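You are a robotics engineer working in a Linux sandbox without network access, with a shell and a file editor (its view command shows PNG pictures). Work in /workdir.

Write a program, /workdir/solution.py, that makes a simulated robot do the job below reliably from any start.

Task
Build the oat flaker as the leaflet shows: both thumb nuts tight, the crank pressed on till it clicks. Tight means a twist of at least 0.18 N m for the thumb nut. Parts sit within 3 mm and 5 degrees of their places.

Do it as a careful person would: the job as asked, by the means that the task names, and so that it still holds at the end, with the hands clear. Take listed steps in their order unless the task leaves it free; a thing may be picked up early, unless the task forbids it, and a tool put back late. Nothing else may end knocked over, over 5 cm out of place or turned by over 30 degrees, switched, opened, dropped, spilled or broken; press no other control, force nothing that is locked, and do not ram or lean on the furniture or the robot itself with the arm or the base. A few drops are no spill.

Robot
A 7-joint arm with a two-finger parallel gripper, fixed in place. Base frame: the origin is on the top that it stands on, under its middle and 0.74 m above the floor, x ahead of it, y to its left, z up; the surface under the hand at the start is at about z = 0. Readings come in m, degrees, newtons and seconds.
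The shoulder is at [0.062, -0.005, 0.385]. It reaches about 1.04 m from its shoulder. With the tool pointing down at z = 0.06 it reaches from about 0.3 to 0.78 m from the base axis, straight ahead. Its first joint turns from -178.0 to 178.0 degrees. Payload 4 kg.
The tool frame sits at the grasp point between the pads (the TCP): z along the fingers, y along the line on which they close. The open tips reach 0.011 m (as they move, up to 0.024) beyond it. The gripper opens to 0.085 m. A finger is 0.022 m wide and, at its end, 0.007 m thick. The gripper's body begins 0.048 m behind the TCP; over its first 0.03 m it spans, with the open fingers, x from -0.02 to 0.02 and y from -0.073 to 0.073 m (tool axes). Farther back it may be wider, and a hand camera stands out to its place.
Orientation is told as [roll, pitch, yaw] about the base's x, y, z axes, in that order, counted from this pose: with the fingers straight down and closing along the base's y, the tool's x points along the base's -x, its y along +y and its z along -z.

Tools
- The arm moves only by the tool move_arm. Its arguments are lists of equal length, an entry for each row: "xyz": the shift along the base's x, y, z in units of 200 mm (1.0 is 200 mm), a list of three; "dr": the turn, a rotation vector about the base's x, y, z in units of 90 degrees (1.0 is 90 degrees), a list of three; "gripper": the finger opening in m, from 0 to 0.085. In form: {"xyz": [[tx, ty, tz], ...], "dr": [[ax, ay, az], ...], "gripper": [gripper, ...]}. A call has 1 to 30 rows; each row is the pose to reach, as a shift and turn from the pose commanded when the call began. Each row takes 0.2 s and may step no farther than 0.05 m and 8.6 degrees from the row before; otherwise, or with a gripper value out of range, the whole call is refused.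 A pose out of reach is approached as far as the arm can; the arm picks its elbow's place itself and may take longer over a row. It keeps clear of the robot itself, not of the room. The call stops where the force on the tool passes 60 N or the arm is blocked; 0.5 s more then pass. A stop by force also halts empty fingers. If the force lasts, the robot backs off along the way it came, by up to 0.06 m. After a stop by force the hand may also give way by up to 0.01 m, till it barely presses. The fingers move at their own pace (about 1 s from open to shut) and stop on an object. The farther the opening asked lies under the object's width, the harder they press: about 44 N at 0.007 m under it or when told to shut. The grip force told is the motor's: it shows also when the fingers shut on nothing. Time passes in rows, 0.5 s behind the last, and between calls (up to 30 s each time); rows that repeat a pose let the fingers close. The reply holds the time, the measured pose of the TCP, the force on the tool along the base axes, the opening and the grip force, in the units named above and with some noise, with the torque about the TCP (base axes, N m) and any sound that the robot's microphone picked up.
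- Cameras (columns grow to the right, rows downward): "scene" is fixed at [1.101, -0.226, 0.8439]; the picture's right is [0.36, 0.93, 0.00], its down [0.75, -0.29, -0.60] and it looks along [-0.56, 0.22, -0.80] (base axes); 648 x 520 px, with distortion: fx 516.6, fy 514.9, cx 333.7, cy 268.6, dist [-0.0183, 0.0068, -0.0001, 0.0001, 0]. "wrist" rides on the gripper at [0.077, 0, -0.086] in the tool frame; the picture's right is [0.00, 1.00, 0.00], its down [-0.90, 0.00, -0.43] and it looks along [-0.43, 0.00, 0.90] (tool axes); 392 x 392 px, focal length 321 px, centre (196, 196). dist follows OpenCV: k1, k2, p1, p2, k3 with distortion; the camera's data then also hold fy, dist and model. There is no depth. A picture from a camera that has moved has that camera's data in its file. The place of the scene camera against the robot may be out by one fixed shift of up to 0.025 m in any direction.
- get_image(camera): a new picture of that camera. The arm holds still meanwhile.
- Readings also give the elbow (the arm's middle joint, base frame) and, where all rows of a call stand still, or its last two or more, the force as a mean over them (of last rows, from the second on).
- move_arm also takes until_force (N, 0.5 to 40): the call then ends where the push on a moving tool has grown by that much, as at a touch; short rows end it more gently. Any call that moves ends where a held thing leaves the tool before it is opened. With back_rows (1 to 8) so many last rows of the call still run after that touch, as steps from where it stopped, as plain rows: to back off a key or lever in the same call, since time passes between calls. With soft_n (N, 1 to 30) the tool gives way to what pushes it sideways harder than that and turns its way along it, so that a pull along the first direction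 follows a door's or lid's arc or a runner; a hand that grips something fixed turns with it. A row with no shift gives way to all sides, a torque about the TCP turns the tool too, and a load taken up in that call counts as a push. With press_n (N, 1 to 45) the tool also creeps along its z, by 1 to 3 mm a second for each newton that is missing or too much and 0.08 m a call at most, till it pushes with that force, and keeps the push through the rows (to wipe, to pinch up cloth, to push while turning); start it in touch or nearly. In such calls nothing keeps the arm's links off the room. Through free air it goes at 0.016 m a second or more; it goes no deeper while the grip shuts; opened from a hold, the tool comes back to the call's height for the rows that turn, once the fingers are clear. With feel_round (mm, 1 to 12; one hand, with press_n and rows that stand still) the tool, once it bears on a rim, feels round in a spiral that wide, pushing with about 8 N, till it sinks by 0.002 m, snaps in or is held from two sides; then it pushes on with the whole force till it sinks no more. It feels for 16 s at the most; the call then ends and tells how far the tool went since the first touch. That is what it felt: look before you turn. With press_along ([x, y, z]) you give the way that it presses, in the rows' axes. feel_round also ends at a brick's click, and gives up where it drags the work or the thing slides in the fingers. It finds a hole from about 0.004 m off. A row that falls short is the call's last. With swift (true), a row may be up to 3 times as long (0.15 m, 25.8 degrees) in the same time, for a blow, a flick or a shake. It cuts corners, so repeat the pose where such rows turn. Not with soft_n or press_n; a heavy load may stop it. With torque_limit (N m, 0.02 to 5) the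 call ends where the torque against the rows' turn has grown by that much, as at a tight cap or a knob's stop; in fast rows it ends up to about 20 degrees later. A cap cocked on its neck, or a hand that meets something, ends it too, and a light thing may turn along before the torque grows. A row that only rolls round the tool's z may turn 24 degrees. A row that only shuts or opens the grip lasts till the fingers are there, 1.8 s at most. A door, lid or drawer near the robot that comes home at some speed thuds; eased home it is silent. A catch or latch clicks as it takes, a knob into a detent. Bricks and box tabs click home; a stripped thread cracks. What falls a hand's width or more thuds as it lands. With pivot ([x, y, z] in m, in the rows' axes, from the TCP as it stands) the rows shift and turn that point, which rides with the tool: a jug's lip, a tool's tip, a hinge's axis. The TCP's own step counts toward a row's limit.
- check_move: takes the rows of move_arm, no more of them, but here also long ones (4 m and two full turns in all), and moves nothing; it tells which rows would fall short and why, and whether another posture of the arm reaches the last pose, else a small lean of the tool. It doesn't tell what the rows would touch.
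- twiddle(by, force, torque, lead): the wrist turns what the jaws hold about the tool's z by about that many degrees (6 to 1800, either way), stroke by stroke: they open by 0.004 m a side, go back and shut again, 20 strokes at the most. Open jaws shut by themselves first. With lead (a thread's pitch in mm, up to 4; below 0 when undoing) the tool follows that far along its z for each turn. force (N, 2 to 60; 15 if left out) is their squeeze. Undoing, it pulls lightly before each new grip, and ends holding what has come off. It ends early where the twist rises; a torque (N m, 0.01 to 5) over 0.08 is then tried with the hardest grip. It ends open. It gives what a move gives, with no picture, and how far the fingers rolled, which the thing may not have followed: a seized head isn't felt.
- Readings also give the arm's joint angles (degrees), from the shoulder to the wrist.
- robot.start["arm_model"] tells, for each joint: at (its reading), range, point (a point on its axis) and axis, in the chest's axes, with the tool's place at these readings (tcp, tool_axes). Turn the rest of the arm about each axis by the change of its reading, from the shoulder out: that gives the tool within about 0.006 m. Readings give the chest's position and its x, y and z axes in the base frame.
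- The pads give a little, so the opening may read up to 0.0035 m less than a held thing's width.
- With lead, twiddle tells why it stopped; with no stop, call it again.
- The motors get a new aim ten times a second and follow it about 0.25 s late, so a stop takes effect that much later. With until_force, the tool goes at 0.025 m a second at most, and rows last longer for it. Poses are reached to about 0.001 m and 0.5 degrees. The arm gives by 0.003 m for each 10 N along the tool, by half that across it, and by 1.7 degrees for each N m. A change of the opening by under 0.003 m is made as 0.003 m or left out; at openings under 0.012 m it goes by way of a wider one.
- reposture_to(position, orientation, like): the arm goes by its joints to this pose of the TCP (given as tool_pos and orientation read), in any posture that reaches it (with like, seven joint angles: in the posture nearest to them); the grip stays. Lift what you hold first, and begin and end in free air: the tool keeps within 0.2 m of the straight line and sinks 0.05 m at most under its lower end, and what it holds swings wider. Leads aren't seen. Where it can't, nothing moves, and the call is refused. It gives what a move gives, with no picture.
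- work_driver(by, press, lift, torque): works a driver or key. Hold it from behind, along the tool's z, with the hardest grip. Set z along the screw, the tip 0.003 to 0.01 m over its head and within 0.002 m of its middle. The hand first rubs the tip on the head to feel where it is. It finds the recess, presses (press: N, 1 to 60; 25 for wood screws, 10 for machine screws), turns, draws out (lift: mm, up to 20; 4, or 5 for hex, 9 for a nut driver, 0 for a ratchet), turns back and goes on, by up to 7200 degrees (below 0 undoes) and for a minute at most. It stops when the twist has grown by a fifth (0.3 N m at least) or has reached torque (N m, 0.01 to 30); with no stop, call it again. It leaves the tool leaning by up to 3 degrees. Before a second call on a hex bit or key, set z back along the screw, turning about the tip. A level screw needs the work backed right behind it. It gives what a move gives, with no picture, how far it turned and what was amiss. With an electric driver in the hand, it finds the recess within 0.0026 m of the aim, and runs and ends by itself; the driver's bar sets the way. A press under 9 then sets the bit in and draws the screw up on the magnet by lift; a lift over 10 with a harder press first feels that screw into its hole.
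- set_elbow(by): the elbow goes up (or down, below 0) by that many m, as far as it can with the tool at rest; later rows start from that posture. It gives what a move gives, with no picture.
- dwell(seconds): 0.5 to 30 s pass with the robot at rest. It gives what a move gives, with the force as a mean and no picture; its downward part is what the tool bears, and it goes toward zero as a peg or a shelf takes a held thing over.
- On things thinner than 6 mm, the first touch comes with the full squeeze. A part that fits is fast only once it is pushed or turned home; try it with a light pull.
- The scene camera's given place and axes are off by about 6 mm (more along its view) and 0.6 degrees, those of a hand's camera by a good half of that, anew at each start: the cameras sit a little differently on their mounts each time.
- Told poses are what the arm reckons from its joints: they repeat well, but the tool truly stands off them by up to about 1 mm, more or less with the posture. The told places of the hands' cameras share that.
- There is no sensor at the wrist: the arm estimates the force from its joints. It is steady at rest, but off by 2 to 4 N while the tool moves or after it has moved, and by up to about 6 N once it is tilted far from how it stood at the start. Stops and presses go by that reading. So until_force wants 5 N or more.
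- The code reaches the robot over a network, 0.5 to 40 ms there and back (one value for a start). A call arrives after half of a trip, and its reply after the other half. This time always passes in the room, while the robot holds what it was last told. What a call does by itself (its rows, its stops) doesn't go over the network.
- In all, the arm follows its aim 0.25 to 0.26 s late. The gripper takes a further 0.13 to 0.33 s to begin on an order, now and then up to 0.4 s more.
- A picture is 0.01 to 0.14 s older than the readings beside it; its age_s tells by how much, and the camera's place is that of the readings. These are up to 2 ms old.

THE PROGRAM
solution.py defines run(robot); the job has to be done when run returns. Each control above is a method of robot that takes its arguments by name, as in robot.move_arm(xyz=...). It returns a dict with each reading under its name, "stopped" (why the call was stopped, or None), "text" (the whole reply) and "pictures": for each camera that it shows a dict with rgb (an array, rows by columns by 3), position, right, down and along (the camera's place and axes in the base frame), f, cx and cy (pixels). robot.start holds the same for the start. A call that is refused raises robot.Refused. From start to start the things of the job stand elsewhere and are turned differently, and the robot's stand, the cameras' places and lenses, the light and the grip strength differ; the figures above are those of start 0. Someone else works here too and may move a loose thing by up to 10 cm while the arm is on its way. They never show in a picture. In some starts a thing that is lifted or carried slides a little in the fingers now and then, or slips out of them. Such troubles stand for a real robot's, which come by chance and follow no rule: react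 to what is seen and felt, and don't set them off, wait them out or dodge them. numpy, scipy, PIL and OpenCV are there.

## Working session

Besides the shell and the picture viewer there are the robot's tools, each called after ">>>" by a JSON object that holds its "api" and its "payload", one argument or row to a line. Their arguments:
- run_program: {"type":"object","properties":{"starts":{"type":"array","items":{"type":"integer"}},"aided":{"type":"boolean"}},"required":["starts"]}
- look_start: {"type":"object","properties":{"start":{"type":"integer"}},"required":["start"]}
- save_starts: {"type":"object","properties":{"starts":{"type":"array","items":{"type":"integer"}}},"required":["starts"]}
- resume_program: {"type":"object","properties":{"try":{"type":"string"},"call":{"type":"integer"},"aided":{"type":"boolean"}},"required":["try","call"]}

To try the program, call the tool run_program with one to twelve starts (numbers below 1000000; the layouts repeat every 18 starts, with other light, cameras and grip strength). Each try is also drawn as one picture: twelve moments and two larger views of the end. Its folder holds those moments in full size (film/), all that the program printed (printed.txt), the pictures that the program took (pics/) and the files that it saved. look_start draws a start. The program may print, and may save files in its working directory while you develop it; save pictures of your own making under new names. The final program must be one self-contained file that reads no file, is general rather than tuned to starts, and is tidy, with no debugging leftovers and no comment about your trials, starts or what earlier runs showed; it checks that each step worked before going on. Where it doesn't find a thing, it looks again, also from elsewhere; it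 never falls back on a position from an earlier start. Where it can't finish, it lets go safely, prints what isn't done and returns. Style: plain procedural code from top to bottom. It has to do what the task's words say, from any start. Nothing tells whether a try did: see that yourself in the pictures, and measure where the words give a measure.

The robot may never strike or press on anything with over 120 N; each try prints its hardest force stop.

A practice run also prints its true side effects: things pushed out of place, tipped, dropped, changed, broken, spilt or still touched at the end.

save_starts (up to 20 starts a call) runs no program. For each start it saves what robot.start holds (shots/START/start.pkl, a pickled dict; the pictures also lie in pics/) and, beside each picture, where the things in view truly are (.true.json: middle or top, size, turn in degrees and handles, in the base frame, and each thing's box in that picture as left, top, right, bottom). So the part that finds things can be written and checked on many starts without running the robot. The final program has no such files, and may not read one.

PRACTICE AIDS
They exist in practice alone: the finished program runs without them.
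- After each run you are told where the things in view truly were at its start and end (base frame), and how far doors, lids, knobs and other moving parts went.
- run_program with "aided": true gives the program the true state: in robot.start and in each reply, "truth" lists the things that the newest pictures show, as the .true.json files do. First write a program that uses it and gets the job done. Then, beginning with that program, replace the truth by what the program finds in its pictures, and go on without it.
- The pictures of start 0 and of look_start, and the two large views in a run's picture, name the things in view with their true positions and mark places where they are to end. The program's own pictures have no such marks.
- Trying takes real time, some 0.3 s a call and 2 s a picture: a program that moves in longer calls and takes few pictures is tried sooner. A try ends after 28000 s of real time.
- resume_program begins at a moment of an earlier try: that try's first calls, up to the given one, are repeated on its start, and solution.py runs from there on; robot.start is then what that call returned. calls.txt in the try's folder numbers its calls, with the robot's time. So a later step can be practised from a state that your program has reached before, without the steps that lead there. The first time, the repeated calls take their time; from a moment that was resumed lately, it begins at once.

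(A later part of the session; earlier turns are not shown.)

```bash
cd /workdir && cat src/30_arm.py src/40_camera.py
```

```text
# ---------------------------------------------------------------- the arm

STATE = {}
TOOL_DOWN = np.diag([-1.0, 1.0, -1.0])
JOINT_MARGIN = np.radians([8, 6, 8, 3, 8, 6, 14])


def forward(q):
    """Tool poses, joint points and joint axes for rows of joint angles."""
    arm = STATE["arm"]
    R, t = np.tile(np.eye(3), (len(q), 1, 1)), np.zeros((len(q), 3))
    points, axes = [], []
    for j in range(7):
        points.append(R @ arm["point"][j] + t)
        axes.append(R @ arm["axis"][j])
        R = R @ Rotation.from_rotvec((q[:, j] - arm["at"][j])[:, None] * arm["axis"][j]).as_matrix()
        t = points[-1] - R @ arm["point"][j]
    T = np.tile(np.eye(4), (len(q), 1, 1))
    T[:, :3, :3], T[:, :3, 3] = R @ arm["tool"][:3, :3], R @ arm["tool"][:3, 3] + t
    return T, np.stack(points, 1), np.stack(axes, 1)


def rough_postures(tools):
    """Joint angles, with the elbow up, that come close to the tool poses."""
    home, points, _ = (a[0] for a in forward(np.zeros((1, 7))))
    upper, fore = points[3, 2] - points[1, 2], points[5, 2] - points[3, 2]
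    wrist = tools[:, :3, 3] - (home[2, 3] - points[5, 2]) * tools[:, :3, 2] - points[1] * (1, 0, 1)
    out = np.hypot(wrist[:, 0], wrist[:, 1])
    bend = np.arccos(np.clip(((wrist ** 2).sum(1) - upper ** 2 - fore ** 2) / (2 * upper * fore), -0.99, 0.995))
    q = np.zeros((len(tools), 7))
    q[:, 0], q[:, 3] = np.arctan2(wrist[:, 1], wrist[:, 0]), bend
    q[:, 1] = np.arctan2(out, wrist[:, 2]) - np.arctan2(fore * np.sin(bend), upper + fore * np.cos(bend))
    forearm = Rotation.from_euler("ZY", np.c_[q[:, 0], q[:, 1] + bend]).as_matrix()
    M = forearm.transpose(0, 2, 1) @ tools[:, :3, :3] @ home[:3, :3].T
    ahead, aside = M[:, 0, 2], M[:, 1, 2]
    side = np.where(ahead < -0.25 * np.abs(aside), -1, 1)
    q[:, 4] = -np.where(np.abs(aside) < 0.2, np.arctan(ahead * aside / (ahead ** 2 + 0.05)),
                        np.arctan2(side * aside, side * ahead))
    q[:, 5] = np.arctan2(ahead * np.cos(q[:, 4]) - aside * np.sin(q[:, 4]), M[:, 2, 2])
    rest = Rotation.from_euler("ZY", np.c_[-q[:, 4], q[:, 5]]).as_matrix().transpose(0, 2, 1) @ M
    q[:, 6] = -np.arctan2(rest[:, 1, 0], rest[:, 0, 0])
    return q


def within_range(q):
    """Which postures keep well off the joints' limits, with the elbow up and bent."""
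    low, high = STATE["arm"]["range"].T
    return ((q > low + JOINT_MARGIN) & (q < high - JOINT_MARGIN)).all(1) & (np.abs(q[:, 2]) < 0.7) & (q[:, 3] > 0.28)


def postures(tools, like=None):
    """Joint angles for tool poses, near to given ones if any, and whether each lies well within the arm's range."""
    tools = np.reshape(tools, (-1, 4, 4))
    q = rough_postures(tools) if like is None else np.tile(like, (len(tools), 1))
    for _ in range(5 if like is None else 8):
        T, points, axes = forward(q)
        error = np.c_[tools[:, :3, 3] - T[:, :3, 3],
                      0.3 * Rotation.from_matrix(tools[:, :3, :3] @ T[:, :3, :3].transpose(0, 2, 1)).as_rotvec()]
        J = np.concatenate([np.cross(axes, T[:, None, :3, 3] - points), 0.3 * axes], 2)
        step = (J @ np.linalg.solve(J.transpose(0, 2, 1) @ J + 1e-5 * np.eye(6), error[..., None]))[..., 0]
        q += step / np.maximum(1, np.abs(step).max(1, keepdims=True) / 0.3)
    return q, (np.linalg.norm(error, axis=1) < 1.5 * MM) & within_range(q)


def up_high(T):
    """A tool pose, raised if need be to where the hand is above everything on the table."""
    return shifted(T, Z * max(0, 0.34 - T[2, 3]))


def connect(robot):
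    start, arm = robot.start, robot.start["arm_model"]
    chest = pose(start["chest position"], np.array(start["chest axes"]).T)
    STATE.clear()
    STATE["arm"] = {"at": np.radians(arm["at"]), "range": np.radians(arm["range"]),
                    "point": apply(chest, arm["point"]), "axis": unit(np.array(arm["axis"]) @ chest[:3, :3].T),
                    "tool": chest @ pose(arm["tcp"], Rotation.from_matrix(np.array(arm["tool_axes"]).T).as_matrix())}
    STATE.update(robot=robot, opening=0.085, held=None, seated={}, lost={}, failed=[], clicked=False, stops=0)
    STATE["frame lifts"] = STATE["stops at survey"] = 0
    note(start)
    STATE["parked"] = up_high(tool())
    MODELS["frame"] = BARE_FRAME
    WORLD.clear()
    put("table", "table", pose())
    put("stand", "stand", pose())


def tool():
    reply = STATE["reply"]
    turned = Rotation.from_euler("xyz", reply["orientation"], degrees=True).as_matrix()
    return pose(reply["tool_pos"], turned @ TOOL_DOWN)


def joints():
    return np.radians(STATE["reply"]["joint angles"])


def width():
    return STATE["reply"]["width"]


def force():
    return np.array(STATE["reply"].get("mean force", STATE["reply"]["contact_force"]))


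def note(reply, told=None):
    """Keeps a reply, and the pose from which the next rows count; False if the call was stopped."""
    STATE["reply"] = reply
    STATE["clicked"] |= any(word in str(reply.get("heard")) for word in ("snap", "click"))
    if "left the tool" in str(reply.get("stopped")) and STATE["held"]:
        print(f"The {STATE['held']['kind']} has slipped out of the fingers.")
    if any(words in str(reply.get("text")) for words in ("was blocked", "leant on", "passed its limit")):
        print("The arm has met something in its way.")
        STATE["stops"] += 1
    followed = told is not None and not reply.get("stopped")
    if followed:
        off, turned = gap(told, tool())
        followed = off < 1.2 * MM + 0.3 * MM * max(0, np.linalg.norm(force()) - 3) and turned < 1
    STATE["aim"] = told if followed else tool()
    return not reply.get("stopped")


def move(goal, opening=None, step=0.03, rest=0, **options):
    """Moves the tool along a straight line; False if the move was stopped or fell short."""
    if opening is not None:
        STATE["opening"] = float(np.clip(opening, 0, 0.085))
    while True:
        start = STATE["aim"]
        way = difference(goal, start)
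        count = max(1, int(np.ceil(max(np.linalg.norm(way[3:]) / step, np.degrees(np.linalg.norm(way[:3])) / 7))))
        shares = np.arange(1, min(count, 30 - rest) + 1) / count
        rows = np.r_[shares, [shares[-1]] * rest][:, None] * way
        reply = STATE["robot"].move_arm(xyz=(rows[:, 3:] / 0.2).tolist(), dr=(np.degrees(rows[:, :3]) / 90).tolist(),
                                        gripper=[STATE["opening"]] * len(rows), **options)
        end = nudged(start, rows[-1])
        if not note(reply, None if "press_n" in options else end) or gap(end, tool())[0] > 0.015:
            return False
        if shares[-1] == 1:
            return True


def fingers(opening):
    return move(STATE["aim"], opening)


def settle(goal):
    """Moves through free air, and corrects once if the reading stays off the goal."""
    if not move(goal):
        return False
    off, turned = gap(goal, tool())
    if off < 0.6 * MM and turned < 0.35:
        return True
    STATE["aim"] = tool()
    return move(goal)


def carried(tools, opening, detail="coarse"):
    """Points on the hand, and on what it holds, at each of the tool poses."""
    points = hand_shape(opening)[detail]
    if STATE["held"]:
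        points = np.vstack([points, apply(STATE["held"]["grip"], MODELS[STATE["held"]["kind"]]["skin"])])
    tools = np.reshape(tools, (-1, 4, 4))
    return points @ tools[:, :3, :3].transpose(0, 2, 1) + tools[:, None, :3, 3]


def links_clear(q):
    """Whether the forearm and the wrist keep off the things on the table."""
    points = forward(np.atleast_2d(q))[1]
    bones = np.linspace(points[:, 3], points[:, 5], 7)
    return clearance(bones, ("stand",), 0.07) > 0.06 and clearance(points[:, 5], (), 0.07) > 0.06


def line(a, b, step=0.012):
    way = difference(b, a)
    count = int(np.ceil(max(np.linalg.norm(way[3:]), 0.15 * np.linalg.norm(way[:3])) / step)) + 1
    return np.array([nudged(a, s * way) for s in np.linspace(0, 1, max(count, 2))])


def line_reachable(tools, q):
    """Whether the arm can follow the tool poses from a posture at the first of them."""
    q, ok = postures(tools, q)
    return ok.all() and links_clear(q)


def knots_between(q, q_goal, pieces):
    """Postures that lead from one to another in so many pieces, bent so that the tool keeps to its straight line."""
    knots = np.linspace(q, q_goal, pieces + 1)
    wanted = np.linspace(*forward(knots[[0, -1]])[0][:, :3, 3], pieces + 1)
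    for _ in range(5 * (pieces > 1)):
        T, points, axes = forward(knots)
        J = np.cross(axes, T[:, None, :3, 3] - points)[:, [0, 1, 3]]
        step = J @ np.linalg.solve(J.transpose(0, 2, 1) @ J + 2e-3 * np.eye(3), (wanted - T[:, :3, 3])[..., None])
        knots[:, [0, 1, 3]] += step[..., 0]
    return knots


def leg(start, q, goal, q_goal, opening):
    """A free way between two poses and their postures, straight or by the joints, as steps. None if there is none."""
    margin = min(0.014, min(clearance(carried(T, opening), limit=0.016) for T in (start, goal)) - 1.5 * MM)
    if np.abs(q_goal - q).max() < 0.7 and np.abs(q_goal - postures(goal, q)[0]).max() < 0.25:
        tools = line(start, goal)
        if line_reachable(tools, q) and clearance(carried(tools, opening), limit=0.015) > margin:
            return [{"goal": goal, "q": q_goal, "straight": True}]
    for pieces in (1, 2, 3, 5):
        knots = knots_between(q, q_goal, pieces)
        path = np.concatenate([np.linspace(a, b, int(np.abs(b - a).max() / 0.04) + 3)
                               for a, b in zip(knots, knots[1:])])
        tools = forward(path)[0]
        swing = np.linalg.norm(tools[:, None, :3, 3] - np.linspace(start, goal, 40)[:, :3, 3], axis=2).min(1).max()
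        if swing > (0.045 if STATE["held"] else 0.09) or np.abs(np.diff(knots, axis=0)).max() > 2.4:
            continue
        if (within_range(knots[1:-1]).all() and links_clear(path)
                and clearance(carried(tools, opening), limit=0.02) > max(margin, 0.012)):
            goals = [*forward(knots)[0][1:-1], goal]
            return [{"goal": T, "q": knot, "straight": False} for T, knot in zip(goals, knots[1:])]
        break
    return None


def route(goal, opening):
    """Steps that lead to the goal, over the things between if need be. None if there is no way."""
    q_goal, ok = postures(goal)
    ends = (tool(), joints()), (goal, q_goal[0])
    detours = [(rise, back) for rise in (0, 0.03, 0.06, 0.1, 0.15, 0.2, 0.27) for back in (0, 0.06)]

    @functools.cache
    def beside(end, rise, back):
        """A pose off the start (0) or the goal (1), its posture, and the steps from or to that end."""
        T, q = ends[end]
        if not rise + back:
            return T, q, []
        off = shifted(T, rise * Z - back * T[:3, 2])
        for like in (q, None):
            (q_off,), (fits,) = postures(off, like)
            steps = fits and leg(*((off, q_off, T, q) if end else (T, q, off, q_off)), opening)
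            if steps:
                return off, q_off, steps
        return None

    def cost(pair):
        summit = max(T[2, 3] + rise - back * T[2, 2] for (T, _), (rise, back) in zip(ends, pair))
        return summit + 0.3 * np.sum(pair) + 0.02 * np.count_nonzero(np.sum(pair, 1)) + 0.1 * np.sum(pair, 0)[1]

    pairs = sorted(itertools.product(detours, repeat=2), key=cost)
    for arch, (first, last) in itertools.product((0, 0.12, 0.25), pairs) if ok[0] else ():
        if not (beside(0, *first) and beside(1, *last)):
            continue
        (here, q, steps), (there, q_there, closing) = beside(0, *first), beside(1, *last)
        if arch:
            halfway = knots_between(q, q_there, 2)[1]
            top = shifted(forward(halfway[None])[0][0], arch * Z)
            (q_top,), (fits,) = postures(top, halfway)
            upward = fits and leg(here, q, top, q_top, opening)
            if not upward:
                continue
            here, q, steps = top, q_top, steps + upward
        across = leg(here, q, there, q_there, opening)
        if across:
            return steps + across + closing
    return None


def swing_to(goal, q, halvings=3):
    """Goes to a pose by the joints; in shorter pieces of the same way if the arm won't take it in one."""
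    robot = STATE["robot"]
    angles = Rotation.from_matrix(goal[:3, :3] @ TOOL_DOWN).as_euler("xyz", degrees=True)
    try:
        return note(robot.reposture_to(position=goal[:3, 3].tolist(), orientation=angles.tolist(),
                                       like=np.degrees(q).tolist()))
    except robot.Refused:
        if not halvings:
            return move(goal)
    halfway = (joints() + q) / 2
    return swing_to(forward(halfway[None])[0][0], halfway, halvings - 1) and swing_to(goal, q, halvings - 1)


def travel(goal, opening=None):
    """Takes the hand through free air to a pose; False if there is no way or it was stopped."""
    if opening is not None and abs(opening - STATE["opening"]) > MM:
        if clearance(carried(tool(), opening)) < 4 * MM:
            move(tool() @ pose(-0.04 * Z))
        fingers(opening)
    for _ in range(3):
        steps = route(goal, width())
        if steps is None:
            return False
        for step in steps:
            went = move(step["goal"]) if step["straight"] else swing_to(step["goal"], step["q"])
            if STATE["reply"].get("stopped"):
                STATE["stops"] += 1
                return False
            if not went or step is not steps[-1] and np.abs(joints() - step["q"]).max() > 0.3:
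                break
        if gap(goal, tool())[0] < 4 * MM and gap(goal, tool())[1] < 2:
            return True
    return False


# ---------------------------------------------------------------- pictures

GROUND = np.mgrid[-0.5:0.5:101j, -0.18:0.18:37j].transpose(1, 2, 0)  # points on and round the board, 1 cm apart


def camera_pose(picture):
    axes = np.c_[picture["right"], picture["down"], picture["along"]]
    return pose(picture["position"], Rotation.from_matrix(axes).as_matrix())


def view_of(picture):
    rgb = cv2.GaussianBlur(picture["rgb"].astype(np.float32), (0, 0), 0.6)
    return {"told": camera_pose(picture), "rgb": rgb, "f": picture["f"],
            "centre": np.array([picture["cx"], picture["cy"]]) - 0.5, "size": np.array(rgb.shape[1::-1])}


def ramp(value, zero, one):
    return np.clip((value - zero) / (one - zero), 0, 1)


def board_places(view):
    """Where on the board's plane each pixel's ray ends, in the board's own frame."""
    eye = inverse(WORLD["board"]["T"]) @ eye_of(view)
    uv = np.stack(np.meshgrid(*map(np.arange, view["size"])), -1)
    rays = np.dstack([(uv - view["centre"]) / view["f"], np.ones(uv.shape[:2])]) @ eye[:3, :3].T
    return eye[:2, 3] + rays[..., :2] * (eye[2, 3] - BOARD_TOP) / np.maximum(-rays[..., 2:], 0.05)


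def local_tones(found, good, usual):
    """Medians of the good samples round the points of GROUND; the usual colour counts as a dozen more."""
    cells = np.pad(np.where(good[..., None], found, np.nan), ((5, 5), (5, 5), (0, 0)), constant_values=np.nan)
    windows = np.lib.stride_tricks.sliding_window_view(cells, (11, 11), (0, 1)).reshape(*found.shape, -1)
    windows = np.sort(np.concatenate([windows, np.tile(usual[:, None], (*good.shape, 1, 12))], axis=3), axis=3)
    return np.take_along_axis(windows, np.isfinite(windows).sum(3, keepdims=True) // 2, 3)[..., 0].astype(np.float32)


def ground_tones(view, tones):
    """The board's and the table's own colours round the points of GROUND: they tell the light that falls there."""
    beyond = (np.abs(GROUND) - (0.43, 0.12)).max(-1)
    points = apply(WORLD["board"]["T"], np.dstack([GROUND, BOARD_TOP * (beyond < 0)]))
    uv = pixels(view, points)
    found, clipped = sample(tones, uv), sample(view["rgb"], uv) > 250
    shown = in_picture(view, uv) & ~covered(view, points.reshape(-1, 3)).reshape(beyond.shape)
    board, table = shown & (beyond < -0.015), shown & (np.abs(beyond - 0.04) < 0.025)
    known = STATE.setdefault("board tones", [])
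    usual = np.median(known or (found[board] if board.any() else tones.reshape(-1, 3)), axis=0)
    unclipped = np.where(clipped, usual + (found - usual).max(-1, keepdims=True), found)
    board &= np.abs(np.diff(unclipped - usual)).max(-1) < 0.13
    if (board & ~clipped.any(-1)).sum() >= 15:
        known.append(np.median(found[board & ~clipped.any(-1)], axis=0))
    if board.sum() >= 15:
        usual = np.median(unclipped[board], axis=0)
    table &= found[..., 0] - found[..., 2] > usual[0] - usual[2] + 0.2
    brown = np.median(found[table], axis=0) if table.sum() >= 15 else usual + (0, -0.26, -0.54)
    return local_tones(unclipped, board & (unclipped[..., 1] > usual[1] - 0.7), usual), local_tones(found, table, brown)


def sort_colours(view):
    """How well each pixel suits each colour, judged against the board's blue (one map below the other),
    and how far it stands out from the board or table behind it."""
    tones, places = np.log(view["rgb"] + 10), board_places(view)
    cells = np.clip((places - GROUND[0, 0]) / 0.01, 0, np.array(GROUND.shape[:2]) - 1)[..., ::-1]
    to_board, to_table = [(tones - sample(ground, cells)).transpose(2, 0, 1) for ground in ground_tones(view, tones)]
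    clipped = ramp(view["rgb"], 246, 253).transpose(2, 0, 1)
    red, light, blue = to_board + clipped * np.maximum(-to_board, 0)
    red += 0.08 * clipped[0] * (1 - clipped[2])
    orange, yellow, warm = red - light, light - blue, red - blue
    green = ramp(yellow - orange, 0.07, 0.2) * ramp(orange, 0.16, 0.08)
    woody = ramp(orange - 0.1 * yellow, 0.28, 0.34)
    grey = ramp(warm, 0.44, 0.34) * (1 - green)
    glare = ramp(view["rgb"][..., 0], 232, 246) * ramp(warm, 0.27, 0.35)
    ripple = cv2.morphologyEx(np.float32(light), cv2.MORPH_GRADIENT, np.ones((3, 3)))
    fluted = ramp(cv2.medianBlur(cv2.erode(cv2.blur(ripple, (3, 3)), np.ones((5, 5))), 5), 0.035, 0.07)
    beyond = (np.abs(places) - (0.43, 0.12)).max(-1)
    on_table = (beyond > 0.004) & (np.abs(places) < (0.53, 0.185)).all(-1)
    table = (ramp(np.abs(to_table[0] - to_table[1]), 0.11, 0.06) * ramp(np.abs(to_table[1] - to_table[2]), 0.17, 0.1)
             * ramp(to_table[1], -1.1, -0.7) * ramp(to_table[1], 0.4, 0.25) * (beyond > -0.004))
    maps = {"wood": woody * ramp(orange, 0.85, 0.7),
            "brass": (1 - woody) * ramp(orange, 0.1, 0.2)
            * np.maximum(glare, ramp(warm, 0.33, 0.43) * ramp(light + warm, 0.42, 0.68)),
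            "green": green,
            "red": ramp(orange, 0.68, 0.9),
            "white": grey * ramp(warm, 0.1, 0.19) * ramp(light, -0.6, -0.25),
            "steel": grey * ramp(warm + 0.1 * np.clip(light, 0, 0.3) + 0.06 * fluted, 0.035, 0.095)
            * ramp(light, -0.9, -0.5),
            "black": (1 - green) * np.maximum(
                ramp(warm, 0.52, 0.38) * ramp(light - 2 * np.clip(warm, -0.05, 0.1), -0.55, -0.85),
                on_table * ramp(to_table[0] - to_table[2], -0.12, -0.24) * ramp(to_table[0], -0.3, -0.5)),
            "board": ramp(warm, 0.16, 0.06) * (1 - green) * ramp(light, -1.2, -0.8)}
    for name in ("white", "steel"):  # where all is blown out, nothing speaks for or against them
        maps[name] = np.maximum(maps[name], 0.5 * ramp(view["rgb"].min(-1), 238, 248))
    view["colours"] = np.vstack([maps[name] * (1 - 0.55 * table) for name in COLOURS]).astype(np.float32)
    view["stands out"] = np.float32((1 - maps["board"] * (beyond < 0.012)) * (1 - table)
                                    * (on_table | (beyond < -0.007)))


def snap():
    """A wrist picture, with where the tool stood for it."""
    view = view_of(STATE["robot"].get_image(camera="wrist")["pictures"]["wrist"])
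    view.update(tool=view["told"] @ inverse(STATE["told mount"]), opening=width(), holding=())
    if STATE["held"]:
        view["holding"] = ((MODELS[STATE["held"]["kind"]], view["tool"] @ STATE["held"]["grip"]),)
    sort_colours(view)
    return view


def eye_of(view):
    return view["tool"] @ STATE["mount"] if "tool" in view else view["told"]


def project(view, points):
    """Pixels of points that are given in the camera's frame."""
    return points[..., :2] / np.maximum(points[..., 2:], 1e-3) * view["f"] + view["centre"]


def pixels(view, points):
    return project(view, apply(inverse(eye_of(view)), points))


def sample(image, uv, method=cv2.INTER_LINEAR):
    uv = np.clip(uv, -1e4, 1e4).astype(np.float32)
    return cv2.remap(image, uv[..., 0], uv[..., 1], method)


def paint(image, uv, value):
    """Fills the convex outline of some pixels."""
    cv2.fillConvexPoly(image, cv2.convexHull(np.round(uv).astype(np.int32)), value)


def in_picture(view, uv, border=3):
    return ((uv > border) & (uv < view["size"] - 1 - border)).all(-1)


def board_in_scene(view):
    """The board's rough pose: the rectangle that is bluest against its surroundings, seen from above."""
    cell = 0.005
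    xs = np.arange(-1.1, 1.1, cell)
    grid = np.stack(list(np.meshgrid(xs, xs)) + [np.full((len(xs), len(xs)), BOARD_TOP)], -1)
    uv = pixels(view, grid)
    rgb = sample(view["rgb"], uv) + 8
    seen = in_picture(view, uv).astype(np.float32)
    blue = np.clip(np.log(rgb[..., 2] / rgb[..., 0]), -0.5, 0.25) * seen
    best = (-np.inf, None)
    for yaw in range(0, 180, 2):
        warp = cv2.getRotationMatrix2D((len(xs) / 2, len(xs) / 2), yaw, 1)
        sums = [[cv2.boxFilter(cv2.warpAffine(a, warp, a.shape), -1, size, normalize=False,
                               borderType=cv2.BORDER_CONSTANT)
                 for size in ((173, 49), (187, 63))] for a in (blue, seen)]
        (inner, outer), (inner_seen, outer_seen) = sums
        contrast = inner / (inner_seen + 800) - (outer - inner) / (outer_seen - inner_seen + 300)
        score = contrast * np.sqrt(inner_seen + 1)
        row, column = np.unravel_index(score.argmax(), score.shape)
        if score[row, column] > best[0]:
            at = cv2.invertAffineTransform(warp) @ (column, row, 1) * cell + xs[0]
            best = (score[row, column], pose((*at, 0), spin(Z, yaw)))
    return best[1]


def hidden(points, eye, skip=()):
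    """Which of the points the known things hide from an eye."""
    result = np.zeros(len(points), bool)
    for name, thing in WORLD.items():
        if name not in skip and thing["kind"] not in ("table", "rest", "cradle", "room", "unknown"):
            back = inverse(thing["T"])
            swell = -0.7 * MM if thing["kind"] == "board" else 0.4 * MM
            result |= blocked(MODELS[thing["kind"]], apply(back, points), apply(back, eye), swell)
    return result


def viewpoints(target, reach, slant, apart, skip):
    """Tool poses from which the camera sees a target at a distance and slant, the handiest first.

    Directions within 35 degrees of those in `apart` count as less good."""
    leans = [np.eye(3)] + [spin(heading(a), tilt) for tilt in (15, 28, 42) for a in range(0, 360, 45)]
    turns = np.array([lean @ spin(Z, yaw) @ TOOL_DOWN for lean in leans for yaw in range(0, 360, 20)])
    ray = STATE["mount"][:3, :3] @ unit([0, -0.1, 1])
    tools = np.tile(np.eye(4), (len(turns), 1, 1))
    tools[:, :3, :3] = turns
    tools[:, :3, 3] = target - turns @ (STATE["mount"][:3, 3] + reach * ray)
    rays = turns @ ray
    q, ok = postures(tools)
    cost = (np.abs(np.degrees(np.arccos(-rays[:, 2])) - slant) / 15) ** 2 + 0.7 * np.abs(q - joints()).max(1)
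    for other in apart:
        cost += 4 * np.maximum(0, 1 - np.degrees(np.arccos(np.clip(rays @ unit(other), -1, 1))) / 35)
    spots = target + 0.02 * np.array([ORIGIN, X, -X, Y, -Y])
    found = []
    for i in np.flatnonzero(ok)[np.argsort(cost[ok])]:
        if len(found) >= 3 and cost[i] > sorted(c for c, _ in found)[2]:
            break
        if clearance(carried(tools[i], width()), limit=0.02) > 0.015 and links_clear(q[i]):
            found.append((cost[i] + 8 * hidden(spots, apply(tools[i], STATE["mount"][:3, 3]), skip).mean(), i))
    return [tools[i] for _, i in sorted(found)[:3]]


def look(target, reach, slant, earlier=(), skip=()):
    """A picture of a target, from another side than the earlier views. None if no place serves."""
    apart, stops = [target - eye_of(view)[:3, 3] for view in earlier], STATE["stops"]
    for scale in (1, 1.25, 1.6):
        for T in viewpoints(target, reach * scale, slant, apart, skip):
            if travel(T):
                return snap()
            if STATE["stops"] > stops:
                return None
    return None
```

```bash
cd /workdir && cat src/50_fit.py src/60_search.py
```

```text
# ---------------------------------------------------------------- fitting outlines

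EDGE_LOSS = 0.1  # pixels by which blur draws a contour in


def covered(view, points, skip=()):
    """Which points are out of sight behind the known things, the fingers or what they hold."""
    eye = eye_of(view)[:3, 3]
    result = hidden(points, eye, skip)
    for shape, T in ((hand_shape(view["opening"])["model"], view["tool"]),) + view["holding"]:
        if id(shape) not in skip:
            result |= blocked(shape, apply(inverse(T), points), apply(inverse(T), eye), 1.2 * MM)
    return result


def outline(shape, T, view, skip):
    """The indices of a model's edge samples that a view shows, and which lie on its contour."""
    eye = apply(inverse(T), eye_of(view)[:3, 3])
    first, second = [((eye - shape["point"]) * shape[side]).sum(1) > 0 for side in ("first", "second")]
    index = np.flatnonzero(np.where(shape["crease"], first | second, first != second))
    index = index[in_picture(view, pixels(view, apply(T, shape["point"][index])), 5)]
    index = index[~blocked(shape, shape["point"][index], eye, -0.3 * MM)]
    index = index[~covered(view, apply(T, shape["point"][index]), skip)]
    return index, ((first != second) | shape["rim"])[index]


def edge_offsets(shape, T, view, seen, reach):
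    """How far (pixels) the picture's edges lie off a model's, with weights and derivatives.

    The derivatives are by the thing's pose and by the camera's mount."""
    index, contour = seen
    eye = eye_of(view)
    points = apply(inverse(eye) @ T, shape["point"][index])
    uv = project(view, points)
    if reach > 2:
        reach = round(reach * np.clip(0.33 / points[:, 2].mean(), 1, 2))
    along = project(view, apply(inverse(eye) @ T, shape["point"][index] + MM * shape["tangent"][index])) - uv
    length = np.linalg.norm(along, axis=1) * points[:, 2] / (view["f"] * MM)
    along = unit(along)
    across = np.c_[-along[:, 1], along[:, 0]]
    outward = shape["point"][index] + MM * (shape["first"][index] + shape["second"][index])
    across[((project(view, apply(inverse(eye) @ T, outward)) - uv) * across).sum(1) < 0] *= -1
    steps = np.arange(-2 * reach - 1, 2 * reach + 1.1, 0.5)
    rows = uv[:, None] + steps[:, None] * across[:, None]
    profile = sum(sample(view["rgb"], rows + k * along[:, None], cv2.INTER_CUBIC) for k in (-1, 0, 1)).clip(0) / 3 + 10
    usual = profile.mean(1, keepdims=True)
    profile = 16 * np.sqrt(profile) if reach > 1.5 else 5.7 * np.sqrt(usual) * (profile / usual) ** 1.4
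    slope = np.linalg.norm(profile[:, 2:] - profile[:, :-2], axis=2)
    left, middle, right = slope[:, :-2], slope[:, 1:-1], slope[:, 2:]
    peaks = (middle > left) * (middle >= right) * middle * np.exp(-0.5 * (steps[2:-2] / reach) ** 2)
    suits = np.ones_like(peaks)
    if reach > 1.5:
        rows = np.clip(rows[:, 2:-2], 3, view["size"] - 4) + shape["colour"][index, None, None] * (0, view["size"][1])
        inner, outer = [sample(view["colours"], rows + side * across[:, None]) for side in (-2.5, 2.5)]
        suits = 0.1 + np.clip(inner - outer, 0, 0.9) * (contour & ~shape["rim"][index])[:, None]
    best = np.arange(len(index)), (peaks * suits).argmax(1)
    bend = np.minimum(left[best] - 2 * middle[best] + right[best], -1e-6)
    offset = steps[2:-2][best[1]] + np.clip(0.25 * (left[best] - right[best]) / bend, -0.5, 0.5)
    offset += EDGE_LOSS * (contour & ~shape["rim"][index])
    worth = np.where(contour, 1, 0.3) * np.minimum(length, 1)
    strength = (peaks[best] > 0) * middle[best] ** 2 / (middle[best] ** 2 + 10 ** 2)
    weight = worth * strength * suits[best] / (1 + (offset / (0.6 * reach)) ** 2) ** 2
    local = np.c_[across, -(across * points[:, :2]).sum(1) / points[:, 2]] * view["f"] / points[:, 2:]
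    world = local @ eye[:3, :3].T
    return {"offset": offset, "weight": weight, "total": worth.sum(),
            "met": worth @ (ramp(np.abs(offset), 1.5, 0.6) * ramp(middle[best], 2, 7) * (peaks[best] > 0)),
            "by pose": np.c_[np.cross(shape["point"][index] @ T[:3, :3].T, world), world],
            "by mount": -np.c_[np.cross(points, local), local]}


def trust(turns, shifts, axes=np.eye(3), lever=ORIGIN):
    """The weight of a guess that is good to so many degrees about, and mm along, the given axes.

    The shifts are those of the point at `lever` from the thing's origin."""
    spread = np.r_[np.radians(np.broadcast_to(turns, 3)), np.broadcast_to(shifts, 3) * MM]
    both = np.kron(np.eye(2), axes)
    both[:3, 3:] = np.cross(np.eye(3), lever) @ axes
    return both @ np.diag(spread ** -2.0) @ both.T


def adjust(things, views, reaches, calibrate=False):
    """Moves things (kind, T, prior, skip), and the camera's mount if asked, until the edges agree.

    Each view may stand a little off its told place. Notes the share of each contour that was met."""
    slack = np.zeros((len(views), 3))
    guesses = [thing["T"] for thing in things]
    first = 6 + slack.size
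    for count, reach in enumerate(reaches):
        H = np.diag(np.r_[np.zeros(6), np.full(slack.size, (0.6 * MM) ** -2), np.zeros(6 * len(things))])
        H[:6, :6] = trust(1, 5) if calibrate else trust(1e-5, 1e-5)
        b = -H.diagonal() * np.r_[np.zeros(6), slack.ravel(), np.zeros(6 * len(things))]
        for k, thing in enumerate(things):
            shape, own = MODELS[thing["kind"]], slice(first + 6 * k, first + 6 * k + 6)
            H[own, own], b[own] = thing["prior"], thing["prior"] @ difference(guesses[k], thing["T"])
            if count % 3 == 0:
                thing["seen"] = [outline(shape, thing["T"], view, thing["skip"]) for view in views]
            met = total = 0
            for j, (view, seen) in enumerate(zip(views, thing["seen"])):
                if len(seen[0]):
                    e = edge_offsets(shape, shifted(thing["T"], slack[j]), view, seen, reach)
                    J = np.c_[e["by mount"], e["by pose"][:, 3:], e["by pose"]]
                    columns = np.r_[0:6, 6 + 3 * j:9 + 3 * j, own]
                    H[np.ix_(columns, columns)] += (J.T * e["weight"]) @ J
                    b[columns] += (J.T * e["weight"]) @ e["offset"]
                    met, total = met + e["met"], total + e["total"]
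            thing["met"] = met / (total + 3)
        step = np.linalg.solve(H, b)
        slack += step[6:first].reshape(-1, 3)
        if calibrate:
            STATE["mount"] = STATE["mount"] @ nudged(pose(), step[:6])
        for thing, own in zip(things, step[first:].reshape(-1, 6)):
            thing["T"] = nudged(thing["T"], own)


def colouring(kind, T, views, skip):
    """How far the faces of a model that the views show have its main colour, from 0 to 1."""
    shape = MODELS[kind]
    main = shape["patches"][2] == COLOURS.index(MAIN_COLOUR.get(kind, "board" if kind == "board" else "white"))
    points, areas, colours = [rows[main] for rows in shape["patches"]]
    good = total = 0
    for view in views:
        eye = apply(inverse(T), eye_of(view)[:3, 3])
        uv = pixels(view, apply(T, points))
        size = (unit(eye - points) * unit(areas)).sum(1).clip(0) * in_picture(view, uv)
        size *= ~blocked(shape, points, eye, -0.3 * MM) & ~covered(view, apply(T, points), skip)
        good += size @ sample(view["colours"], (uv + colours[:, None] * (0, view["size"][1]))[None])[0]
        total += size.sum()
    return (good + 0.4) / (total + 1)


def fit(kind, T, views, skip=(), prior=trust(10, 10), reaches=(6, 4, 3, 2, 2, 1.5, 1.5, 1, 1)):
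    """Fits a model to the views: its pose, and how well edges and colours agree, from 0 to 1."""
    thing = {"kind": kind, "T": T, "prior": prior, "skip": skip}
    adjust([thing], views, reaches)
    return thing["T"], thing["met"] * min(1, 0.2 + 2 * colouring(kind, thing["T"], views, skip))


def calibrate(views, names):
    """Finds how the camera truly sits on the hand, together with the poses of the named things."""
    things = [dict(WORLD[name], prior=LEVEL if name == "board" else trust(5, 8), skip=(name,)) for name in names]
    adjust(things, views, (8, 6, 5, 4, 3, 2, 2, 1.5, 1.5, 1.5, 1, 1, 1), calibrate=True)
    for name, thing in zip(names, things):
        WORLD[name]["T"] = thing["T"]


# ---------------------------------------------------------------- finding things

# The directions of a part that may point down when it lies at rest; the usual one comes first.
UNDERSIDES = {"frame": [-Z], "scoop": [-Z, X, -X, Z], "bearing": [-Z, X, Z, Y], "keeper": [-Z, X, Y],
              "idle roller": [-Z], "drive roller": [-Z], "bridge": [-Z], "nut": [-Z, X, Z],
              "hopper": [-Z, unit([1, 0, -0.45]), Z], "lid": [-Z, unit([0.7, 0, 0.7])], "crank": [-Y, Y]}
MAIN_COLOUR = {"frame": "wood", "hopper": "green", "scoop": "green", "crank": "red", "drive roller": "brass",
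               "bridge": "wood", "lid": "wood", "nut": "brass", "keeper": "black", "bearing": "white",
               "idle roller": "steel"}
PLAIN = 0.63  # a find of this quality leaves little doubt
RANDOM = np.random.default_rng(0)


def evidence(view, colour, skip, on_frame=False):
    """The colour maps from -1 (against) to 1 (for), and 0 where something else is known to be.

    A part that lies on the frame hides it, so then only the frame's pieces of a like colour are left out."""
    free = np.full(view["size"][::-1], 2, np.uint8)
    alike = ("white", "steel") if colour in ("white", "steel") else (colour,)
    known = [(shape_of(name), WORLD[name]["T"]) for name in ("leaflet", *KINDS) if name in WORLD and name not in skip]
    for shape, T in known + [(hand_shape(view["opening"])["model"], view["tool"]), *view["holding"]]:
        for s in sorted(shape["solids"], key=lambda s: s["corners"][:, 2].max()) * (id(shape) not in skip):
            corners = apply(inverse(eye_of(view)) @ T, s["corners"])
            if corners[:, 2].max() > 0.02:
                corners[:, 2] = corners[:, 2].clip(0.02)
                backdrop = shape is MODELS["leaflet"] or (
                    on_frame and shape is MODELS["frame"] and COLOURS[s["colour"]] not in alike)
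                paint(free, project(view, corners), int(backdrop))
    maps = view["colours"].reshape(len(COLOURS), *free.shape)
    stands_out = 0.62 * view["stands out"] * (free == 2)
    free = cv2.erode(np.pad(free[2:-2, 2:-2].clip(0, 1), 2), np.ones((3, 3)))
    maps = (2 * np.maximum(maps, np.maximum(maps[COLOURS.index(colour)], stands_out)) - 1) * free
    return cv2.GaussianBlur(maps.reshape(view["colours"].shape), (0, 0), 1)


def silhouette_scores(shape, turns, middles, views, maps):
    """For many poses: how far the evidence is for a model within its silhouette and against it just outside."""
    points, areas, colours = shape["patches"]
    grow = 1 + 0.008 / np.ptp(shape["corners"], axis=0)
    points = np.float32(np.vstack([points - shape["middle"], (points - shape["middle"]) * grow]))
    areas, colours = np.float32(np.vstack([areas, areas * grow.prod() / grow])), np.tile(colours, 2)
    signs, shares = [np.repeat(pair, len(points) // 2) for pair in ((1.7, -0.7), (0.3, 0.7))]
    scores, totals = np.zeros((2, len(turns)))
    for view, image in zip(views, maps):
        back = inverse(eye_of(view))
        R = np.float32((back[:3, :3] @ turns).transpose(0, 2, 1))
        at = points @ R + np.float32(apply(back, middles))[:, None]
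        size = np.maximum(0, -np.einsum("nij,nij->ni", areas @ R, at)) / at[..., 2].clip(0.05)
        uv = np.clip(project(view, at), 0, view["size"] - 1) + colours[:, None] * (0, view["size"][1])
        said = sample(image, uv)
        scores += (size * said) @ signs
        totals += (size * (0.15 + 0.85 * np.abs(said))) @ shares
    return scores / (totals + 1e-9)


def floor_gaps(shape, turns, middles, count=150):
    """For many poses: how far a part is above the board, or above the table where the board isn't."""
    points = np.vstack([p[::1 + len(p) // count] for p in (shape["point"], shape["corners"])]) - shape["middle"]
    points = apply(inverse(WORLD["board"]["T"]), points @ turns.transpose(0, 2, 1) + middles[:, None])
    inside = 0.02 - np.linalg.norm(np.maximum(np.abs(points[..., :2]) - (0.41, 0.1), 0), axis=-1)
    return (points[..., 2] - BOARD_TOP * ramp(inside, 0, 2 * MM)).min(1)


def settled(shape, T):
    """The pose that a part would sink into from this one, by tilting alone."""
    R, middle, step = T[:3, :3], apply(T, shape["middle"]), 5
    axes = np.array([ORIGIN] + [heading(a) for a in range(0, 360, 15)])
    for _ in range(40):
        turns = Rotation.from_rotvec(axes * step, degrees=True).as_matrix() @ R
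        gaps = floor_gaps(shape, turns, np.tile(middle, (len(axes), 1)), 600)
        R, step = turns[gaps.argmax()], step if gaps.max() > gaps[0] + 0.002 * MM else step / 2
        if step < 0.1:
            break
    return pose(middle - gaps.max() * Z - R @ shape["middle"], R)


def search(kind, underside, centre, spread, views, maps, lean, lift, count=200):
    """The pose near a centre whose silhouette suits best, with that side down and leaning about so much.

    The part is kept `lift` above the floor, or at any height if that is None."""
    shape = MODELS[kind]
    level = Rotation.from_matrix(aligning(underside, -Z))
    turns = Rotation.from_rotvec(np.linspace(0, 360, count)[:, None] * Z, degrees=True) * level
    middles, wobble = np.tile(centre, (count, 1)), np.array([lean, lean, 14.0])
    for step in range(12 if lean else 8):
        changed = ((np.arange(count) >= 10) | (step == 0))[:, None]
        turns = Rotation.from_rotvec(RANDOM.normal(size=(count, 3)) * wobble * changed, degrees=True) * turns
        middles = middles + RANDOM.normal(size=(count, 3)) * spread * changed
        if lift is not None:
            middles[:, 2] += lift - floor_gaps(shape, turns.as_matrix(), middles)
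        scores = silhouette_scores(shape, turns.as_matrix(), middles, views, maps)
        best = np.argsort(-scores)[np.arange(count) % 20]
        turns, middles, spread, wobble = turns[best], middles[best], (0.77 if lean else 0.68) * spread, 0.8 * wobble
    R = turns[0].as_matrix()
    return pose(middles[0] - R @ shape["middle"], R), scores[best[0]]


def views_of(point, views):
    """The last few of the views that have the point in them."""
    return [view for view in views if in_picture(view, pixels(view, point), 0)][-5:]


def twins(kind, T):
    """A pose, and those that give nearly the same silhouette."""
    middle = pose(MODELS[kind]["middle"])
    changes = {"frame": [turn(Z, a) for a in (90, 180, 270)], "drive roller": [turn(Z, 180)], "scoop": [turn(Z, 180)],
               "bearing": [middle @ turn(Y, 180) @ inverse(middle)], "nut": [middle @ turn(Y, 180) @ inverse(middle)]}
    return [T] + [T @ change for change in changes.get(kind, ())]


def judge(name, kind, T, views, maps, prior, bonus):
    """Fits a guess and rates it by its edges and its silhouette.

    Likely ways of lying count more; a pose inside a fixed thing or in mid-air counts less."""
    shape = MODELS[kind]
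    T, edges = fit(kind, T, views, (name,), prior)
    turns, middles = T[None, :3, :3], apply(T, shape["middle"])[None]
    quality = max(edges - 0.2, (edges + silhouette_scores(shape, turns, middles, views, maps)[0]) / 2)
    movable = [other for other in WORLD if other == name or other not in ("leaflet", "stand", "frame")]
    plugs_in = (10 if kind == "lid" else 5) * MM
    quality -= 0.4 * ramp(-clearance(apply(T, shape["skin"]), movable, MM) - plugs_in, 0, 5 * MM)
    afloat = clearance(apply(T, shape["skin"]), (name, "leaflet", "stand", "room"), 0.015)
    quality -= 0.4 * ramp(afloat, 9 * MM, 15 * MM)
    if "frame" in WORLD and kind != "frame":
        core = np.vstack([(s["corners"] + s["corners"].mean(0)) / 2 for s in shape["solids"]])
        buried = distance(MODELS["frame"], apply(inverse(WORLD["frame"]["T"]) @ T, core)) < -MM
        quality -= 0.4 * ramp(buried.mean(), 0.45, 0.7)
    usual = angle(T[:3, :3] @ UNDERSIDES[kind][0], -Z) < 45 or (kind == "keeper" and T[2, 2] < -0.7)
    sunk = ramp(floor_gaps(shape, turns, middles)[0], -2 * MM, -6 * MM)
    astray = ramp(off_board(middles[0]), 0.05, 0.1)
    return {"T": T, "quality": quality, "score": quality + bonus + 0.04 * usual - 0.1 * sunk - 0.15 * astray}


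NOTHING = {"T": None, "quality": 0, "score": 0}


def over_frame(point):
    at = apply(inverse(WORLD["frame"]["T"]), point)
    return np.abs(at[:2]).max() < 0.12 and at[2] > 0.015


def recognise(name, centre, views, spread=0.01, anywhere=False):
    """Tries each way that a part may lie near a point, on the floor or else at any height, and gives the best."""
    kind, views = KINDS[name], views_of(centre, views)
    if len(views) < 2:
        return NOTHING
    on_frame = anywhere and kind != "frame" and over_frame(centre)
    maps = [evidence(view, MAIN_COLOUR[kind], (name,), on_frame) for view in views]
    lifts = (8 * MM, 0) if kind == "bridge" else (0,)
    ways = [(side, 0, lift) for side in UNDERSIDES[kind] for lift in lifts]
    if anywhere or kind == "frame" or abs(off_board(centre)) < MODELS[kind]["radius"] + 2 * spread:
        ways += [(side, 2 if kind == "frame" else 14, None if anywhere else 0) for side in UNDERSIDES[kind]]
    if on_frame:
        ways += [(side, lean, None) for side in UNDERSIDES[kind] for lean in (5, 25)]
    results = [search(kind, side, centre, spread, views, maps, lean, lift) for side, lean, lift in ways]
    enough = max(0.15, max(score for _, score in results) - 0.2)
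    judged = []
    expected = [WORLD["frame"]["T"] @ home for home in free_homes(kind)] if on_frame else []
    for T in expected + [WORLD[name]["T"]] if name in WORLD else expected:
        if np.linalg.norm(apply(T, MODELS[kind]["middle"]) - centre) < (0.03 if on_frame else 0.015):
            upright = np.abs(T[2, :3]).max() > 0.999 or "roller" in kind
            results.append((T, 1))
            ways.append((Z, 0 if upright and not on_frame else 1, 0))
    for (found, score), (side, lean, _) in zip(results, ways):
        for T in twins(kind, found) if score > enough else ():
            if lean or kind == "frame" or np.abs(side).max() < 1:
                judged.append(judge(name, kind, T, views, maps, trust(8, 6), 0.1 * (kind == "frame")))
            else:
                judged.append(judge(name, kind, T, views, maps, trust((0.2, 0.2, 10), (10, 10, 0.3)), 0.1))
            if lean and kind != "frame":
                T = settled(MODELS[kind], judged[-1]["T"])
                if gap(T, judged[-1]["T"])[1] < 50:
                    judged.append(judge(name, kind, T, views, maps, trust((0.4, 0.4, 10), (10, 10, 0.4)), 0.08))
    return max(judged + [NOTHING], key=lambda result: result["score"])


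def edges_explained(shape, poses, views, skip):
    """For each pose: which share of the pictures' edges, where any pose shows the model, lies on its outline."""
    shares = np.zeros(len(poses))
    for view in views:
        tone, region = 16 * np.sqrt(view["rgb"] + 10), np.zeros(view["size"][::-1], np.uint8)
        for T in poses:
            paint(region, pixels(view, apply(T, shape["corners"])), 1)
        slope = np.linalg.norm(np.dstack([cv2.Sobel(tone, -1, 1, 0), cv2.Sobel(tone, -1, 0, 1)]), axis=2) / 4
        edges = ramp(slope, 5, 20) * cv2.dilate(region, np.ones((3, 3)))
        for k, T in enumerate(poses):
            index, drawn = outline(shape, T, view, skip)[0], np.ones(4 * view["size"][::-1], np.uint8)
            ends = shape["point"][index, None] + shape["tangent"][index, None] * [[-1.1 * MM], [1.1 * MM]]
            cv2.polylines(drawn, list(np.round(4 * pixels(view, apply(T, ends))).astype(np.int32)), False, 0)
            near = ramp(cv2.distanceTransform(drawn, cv2.DIST_L2, 3)[::4, ::4] / 4, 2.5, 1)
            shares[k] += (edges * near).sum() / (edges.sum() + 1) / len(views)
    return shares


def which_way_round(name, T, views):
    """Some parts look much the same when turned over: the better of the two ways, and by how much it is."""
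    kind, shape = KINDS[name], MODELS[KINDS[name]]
    on_edge = kind == "nut" and abs(T[2, 2]) < 0.9
    changes = list(itertools.product((0, 9, -9), (0, 2, -2, 4, -4), (0, 2.5, -2.5))) if on_edge else [(0, 0, 0)]
    pivot, guesses = pose(shape["middle"]), []
    for twin in (T, T @ pivot @ turn(Y, 180) @ inverse(pivot)):
        resting = settled(shape, twin)
        flat = abs(resting[2, 2]) < 0.02 or np.abs(resting[2, :3]).max() > 0.999
        guesses.append((twin, trust(4, 4), 0))
        for yaw, along, aside in changes:
            change = pose((along * Z + aside * np.cross(Z, resting[2, :3])) * MM, spin(resting[2, :3], yaw))
            guesses.append((resting @ pivot @ change @ inverse(pivot),
                            trust((0.3, 0.3, 10), (10, 10, 0.3)), 0.12 * flat))
    poses, met = zip(*[fit(kind, guess, views, (name,), prior, (3, 2, 2, 1.5, 1.5, 1, 1))
                       for guess, prior, _ in guesses])
    merits = edges_explained(shape, poses, views, (name,)) + met + [bonus for _, _, bonus in guesses]
    return poses[merits.argmax()], np.ptp(merits.reshape(2, -1).max(1))


def likely_places(name, views, count, on_frame=False):
    """Where the views agree that a part's colour is: on and round the board, or at any height about the frame."""
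    kind, cell = KINDS[name], 0.004
    shape, colour = MODELS[kind], MAIN_COLOUR[kind]
    base, (length, breadth), heights = "board", (0.54, 0.27), [BOARD_TOP + min(shape["radius"] / 2, 0.05) - 0.006]
    if on_frame:
        base, (length, breadth) = "frame", (0.116, 0.116)
        heights = np.arange(0.02, MODELS["frame"]["corners"][:, 2].max() + 0.035, 0.012)
    grid = np.stack(np.meshgrid(np.arange(-length, length, cell), np.arange(-breadth, breadth, cell), heights), -1)
    points = apply(WORLD[base]["T"], grid.reshape(len(grid), -1, 3))
    votes, voters = np.zeros(points.shape[:2]), np.full(points.shape[:2], 0.5)
    for view in views:
        image = np.vsplit(evidence(view, colour, (name,), on_frame), len(COLOURS))[COLOURS.index(colour)]
        vote = sample(image, pixels(view, points))
        votes, voters = votes + vote.clip(0), voters + np.abs(vote)
    size = {"frame": 0.035, "hopper": 0.015, "scoop": 0.018, "bridge": 0.015, "lid": 0.015}.get(kind, 0.007) / cell
    share, points = (votes / voters).reshape(grid.shape[:3]), points.reshape(-1, 3)
    peaks = (cv2.GaussianBlur(share, (0, 0), size) - 0.8 * cv2.GaussianBlur(share, (0, 0), 2.5 * size)).ravel()
    for other in {"leaflet", "stand"} & set(WORLD):
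        peaks[distance(shape_of(other), apply(inverse(WORLD[other]["T"]), points)) < 0] = 0
    places = []
    while len(places) < count and peaks.max() > 0.06:
        places.append(points[peaks.argmax()])
        peaks[np.linalg.norm(points - places[-1], axis=1) < max(0.03, 0.8 * shape["radius"])] = 0
    return places


def find(name, views, least=0.45, frame_too=False):
    """Searches the views for a part; notes it if it is seen at least so well."""
    places = [(place, False) for place in likely_places(name, views, 12)]
    if frame_too:
        places[1:1] = [(place, True) for place in likely_places(name, views, 3, True)]
    best = NOTHING
    for count, (place, anywhere) in enumerate(places):
        best = max(best, recognise(name, place, views, anywhere=anywhere), key=lambda result: result["score"])
        if best["quality"] > (0.78 if count < 5 else PLAIN):
            break
    if best["quality"] > least:
        put(name, KINDS[name], best["T"])
    return best["quality"]


def find_missing(views, wanted=None):
    """Searches for the parts whose place isn't known. Plain finds go first, so that no part is taken for another."""
    for least in (PLAIN, 0.45):
        for name in sorted(KINDS, key=lambda name: name != wanted):
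            if name not in WORLD and name not in STATE["seated"] and name != (STATE["held"] or {}).get("name"):
                find(name, views, least, frame_too=name == wanted != "frame")


LEVEL = trust((0.01, 0.01, 5), (50, 50, 0.01))


def find_board(views):
    guesses = [WORLD["board"]["T"] @ pose(X * along) for along in (-0.03, 0, 0.03)]
    fits = [fit("board", T, views, ("board",), LEVEL, (18, 14, 10, 8, 6, 4, 3, 2, 1.5)) for T in guesses]
    put("board", "board", max(fits, key=lambda found: found[1])[0])
    for view in views:
        sort_colours(view)


def find_leaflet(views):
    """The leaflet stands along one side of the board: the side where green drawings show."""
    sheet = np.mgrid[-0.2:0.2:60j, 0.19:0.3:20j, 0:0:1j].reshape(3, -1).T
    sheet[:, 2] = 2 * (sheet[:, 1] - 0.19)
    sides = [WORLD["board"]["T"] @ turn(Z, a) for a in (0, 180)]
    green = np.zeros(2)
    for (k, side), view in itertools.product(enumerate(sides), views):
        uv = pixels(view, apply(side, sheet))
        shown = in_picture(view, uv) & ~covered(view, apply(side, sheet))
        green[k] += shown @ sample(view["colours"], (uv + (0, COLOURS.index("green") * view["size"][1]))[None])[0]
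    shape, maps = MODELS["leaflet"], [evidence(view, "white", ("leaflet",)) for view in views]

    def scores(poses):
        turns = poses[:, :3, :3]
        return silhouette_scores(shape, turns, turns @ shape["middle"] + poses[:, :3, 3], views, maps)

    guesses = np.array([sides[green.argmax()] @ pose((along, out, 0), spin(Z, yaw)) for yaw in range(-6, 7, 3)
                        for along in np.arange(-0.15, 0.151, 0.01) for out in np.arange(0.15, 0.231, 0.01)])
    poses, met = zip(*[fit("leaflet", T @ pose(along * X), views, ("leaflet",), LEVEL, (12, 8, 5, 3, 2, 1.5))
                       for T in guesses[np.argsort(-scores(guesses))[:5]]
                       for along in (-0.024, -0.012, 0, 0.012, 0.024)])
    put("leaflet", "leaflet", poses[np.argmax(scores(np.array(poses)) + met)])
```

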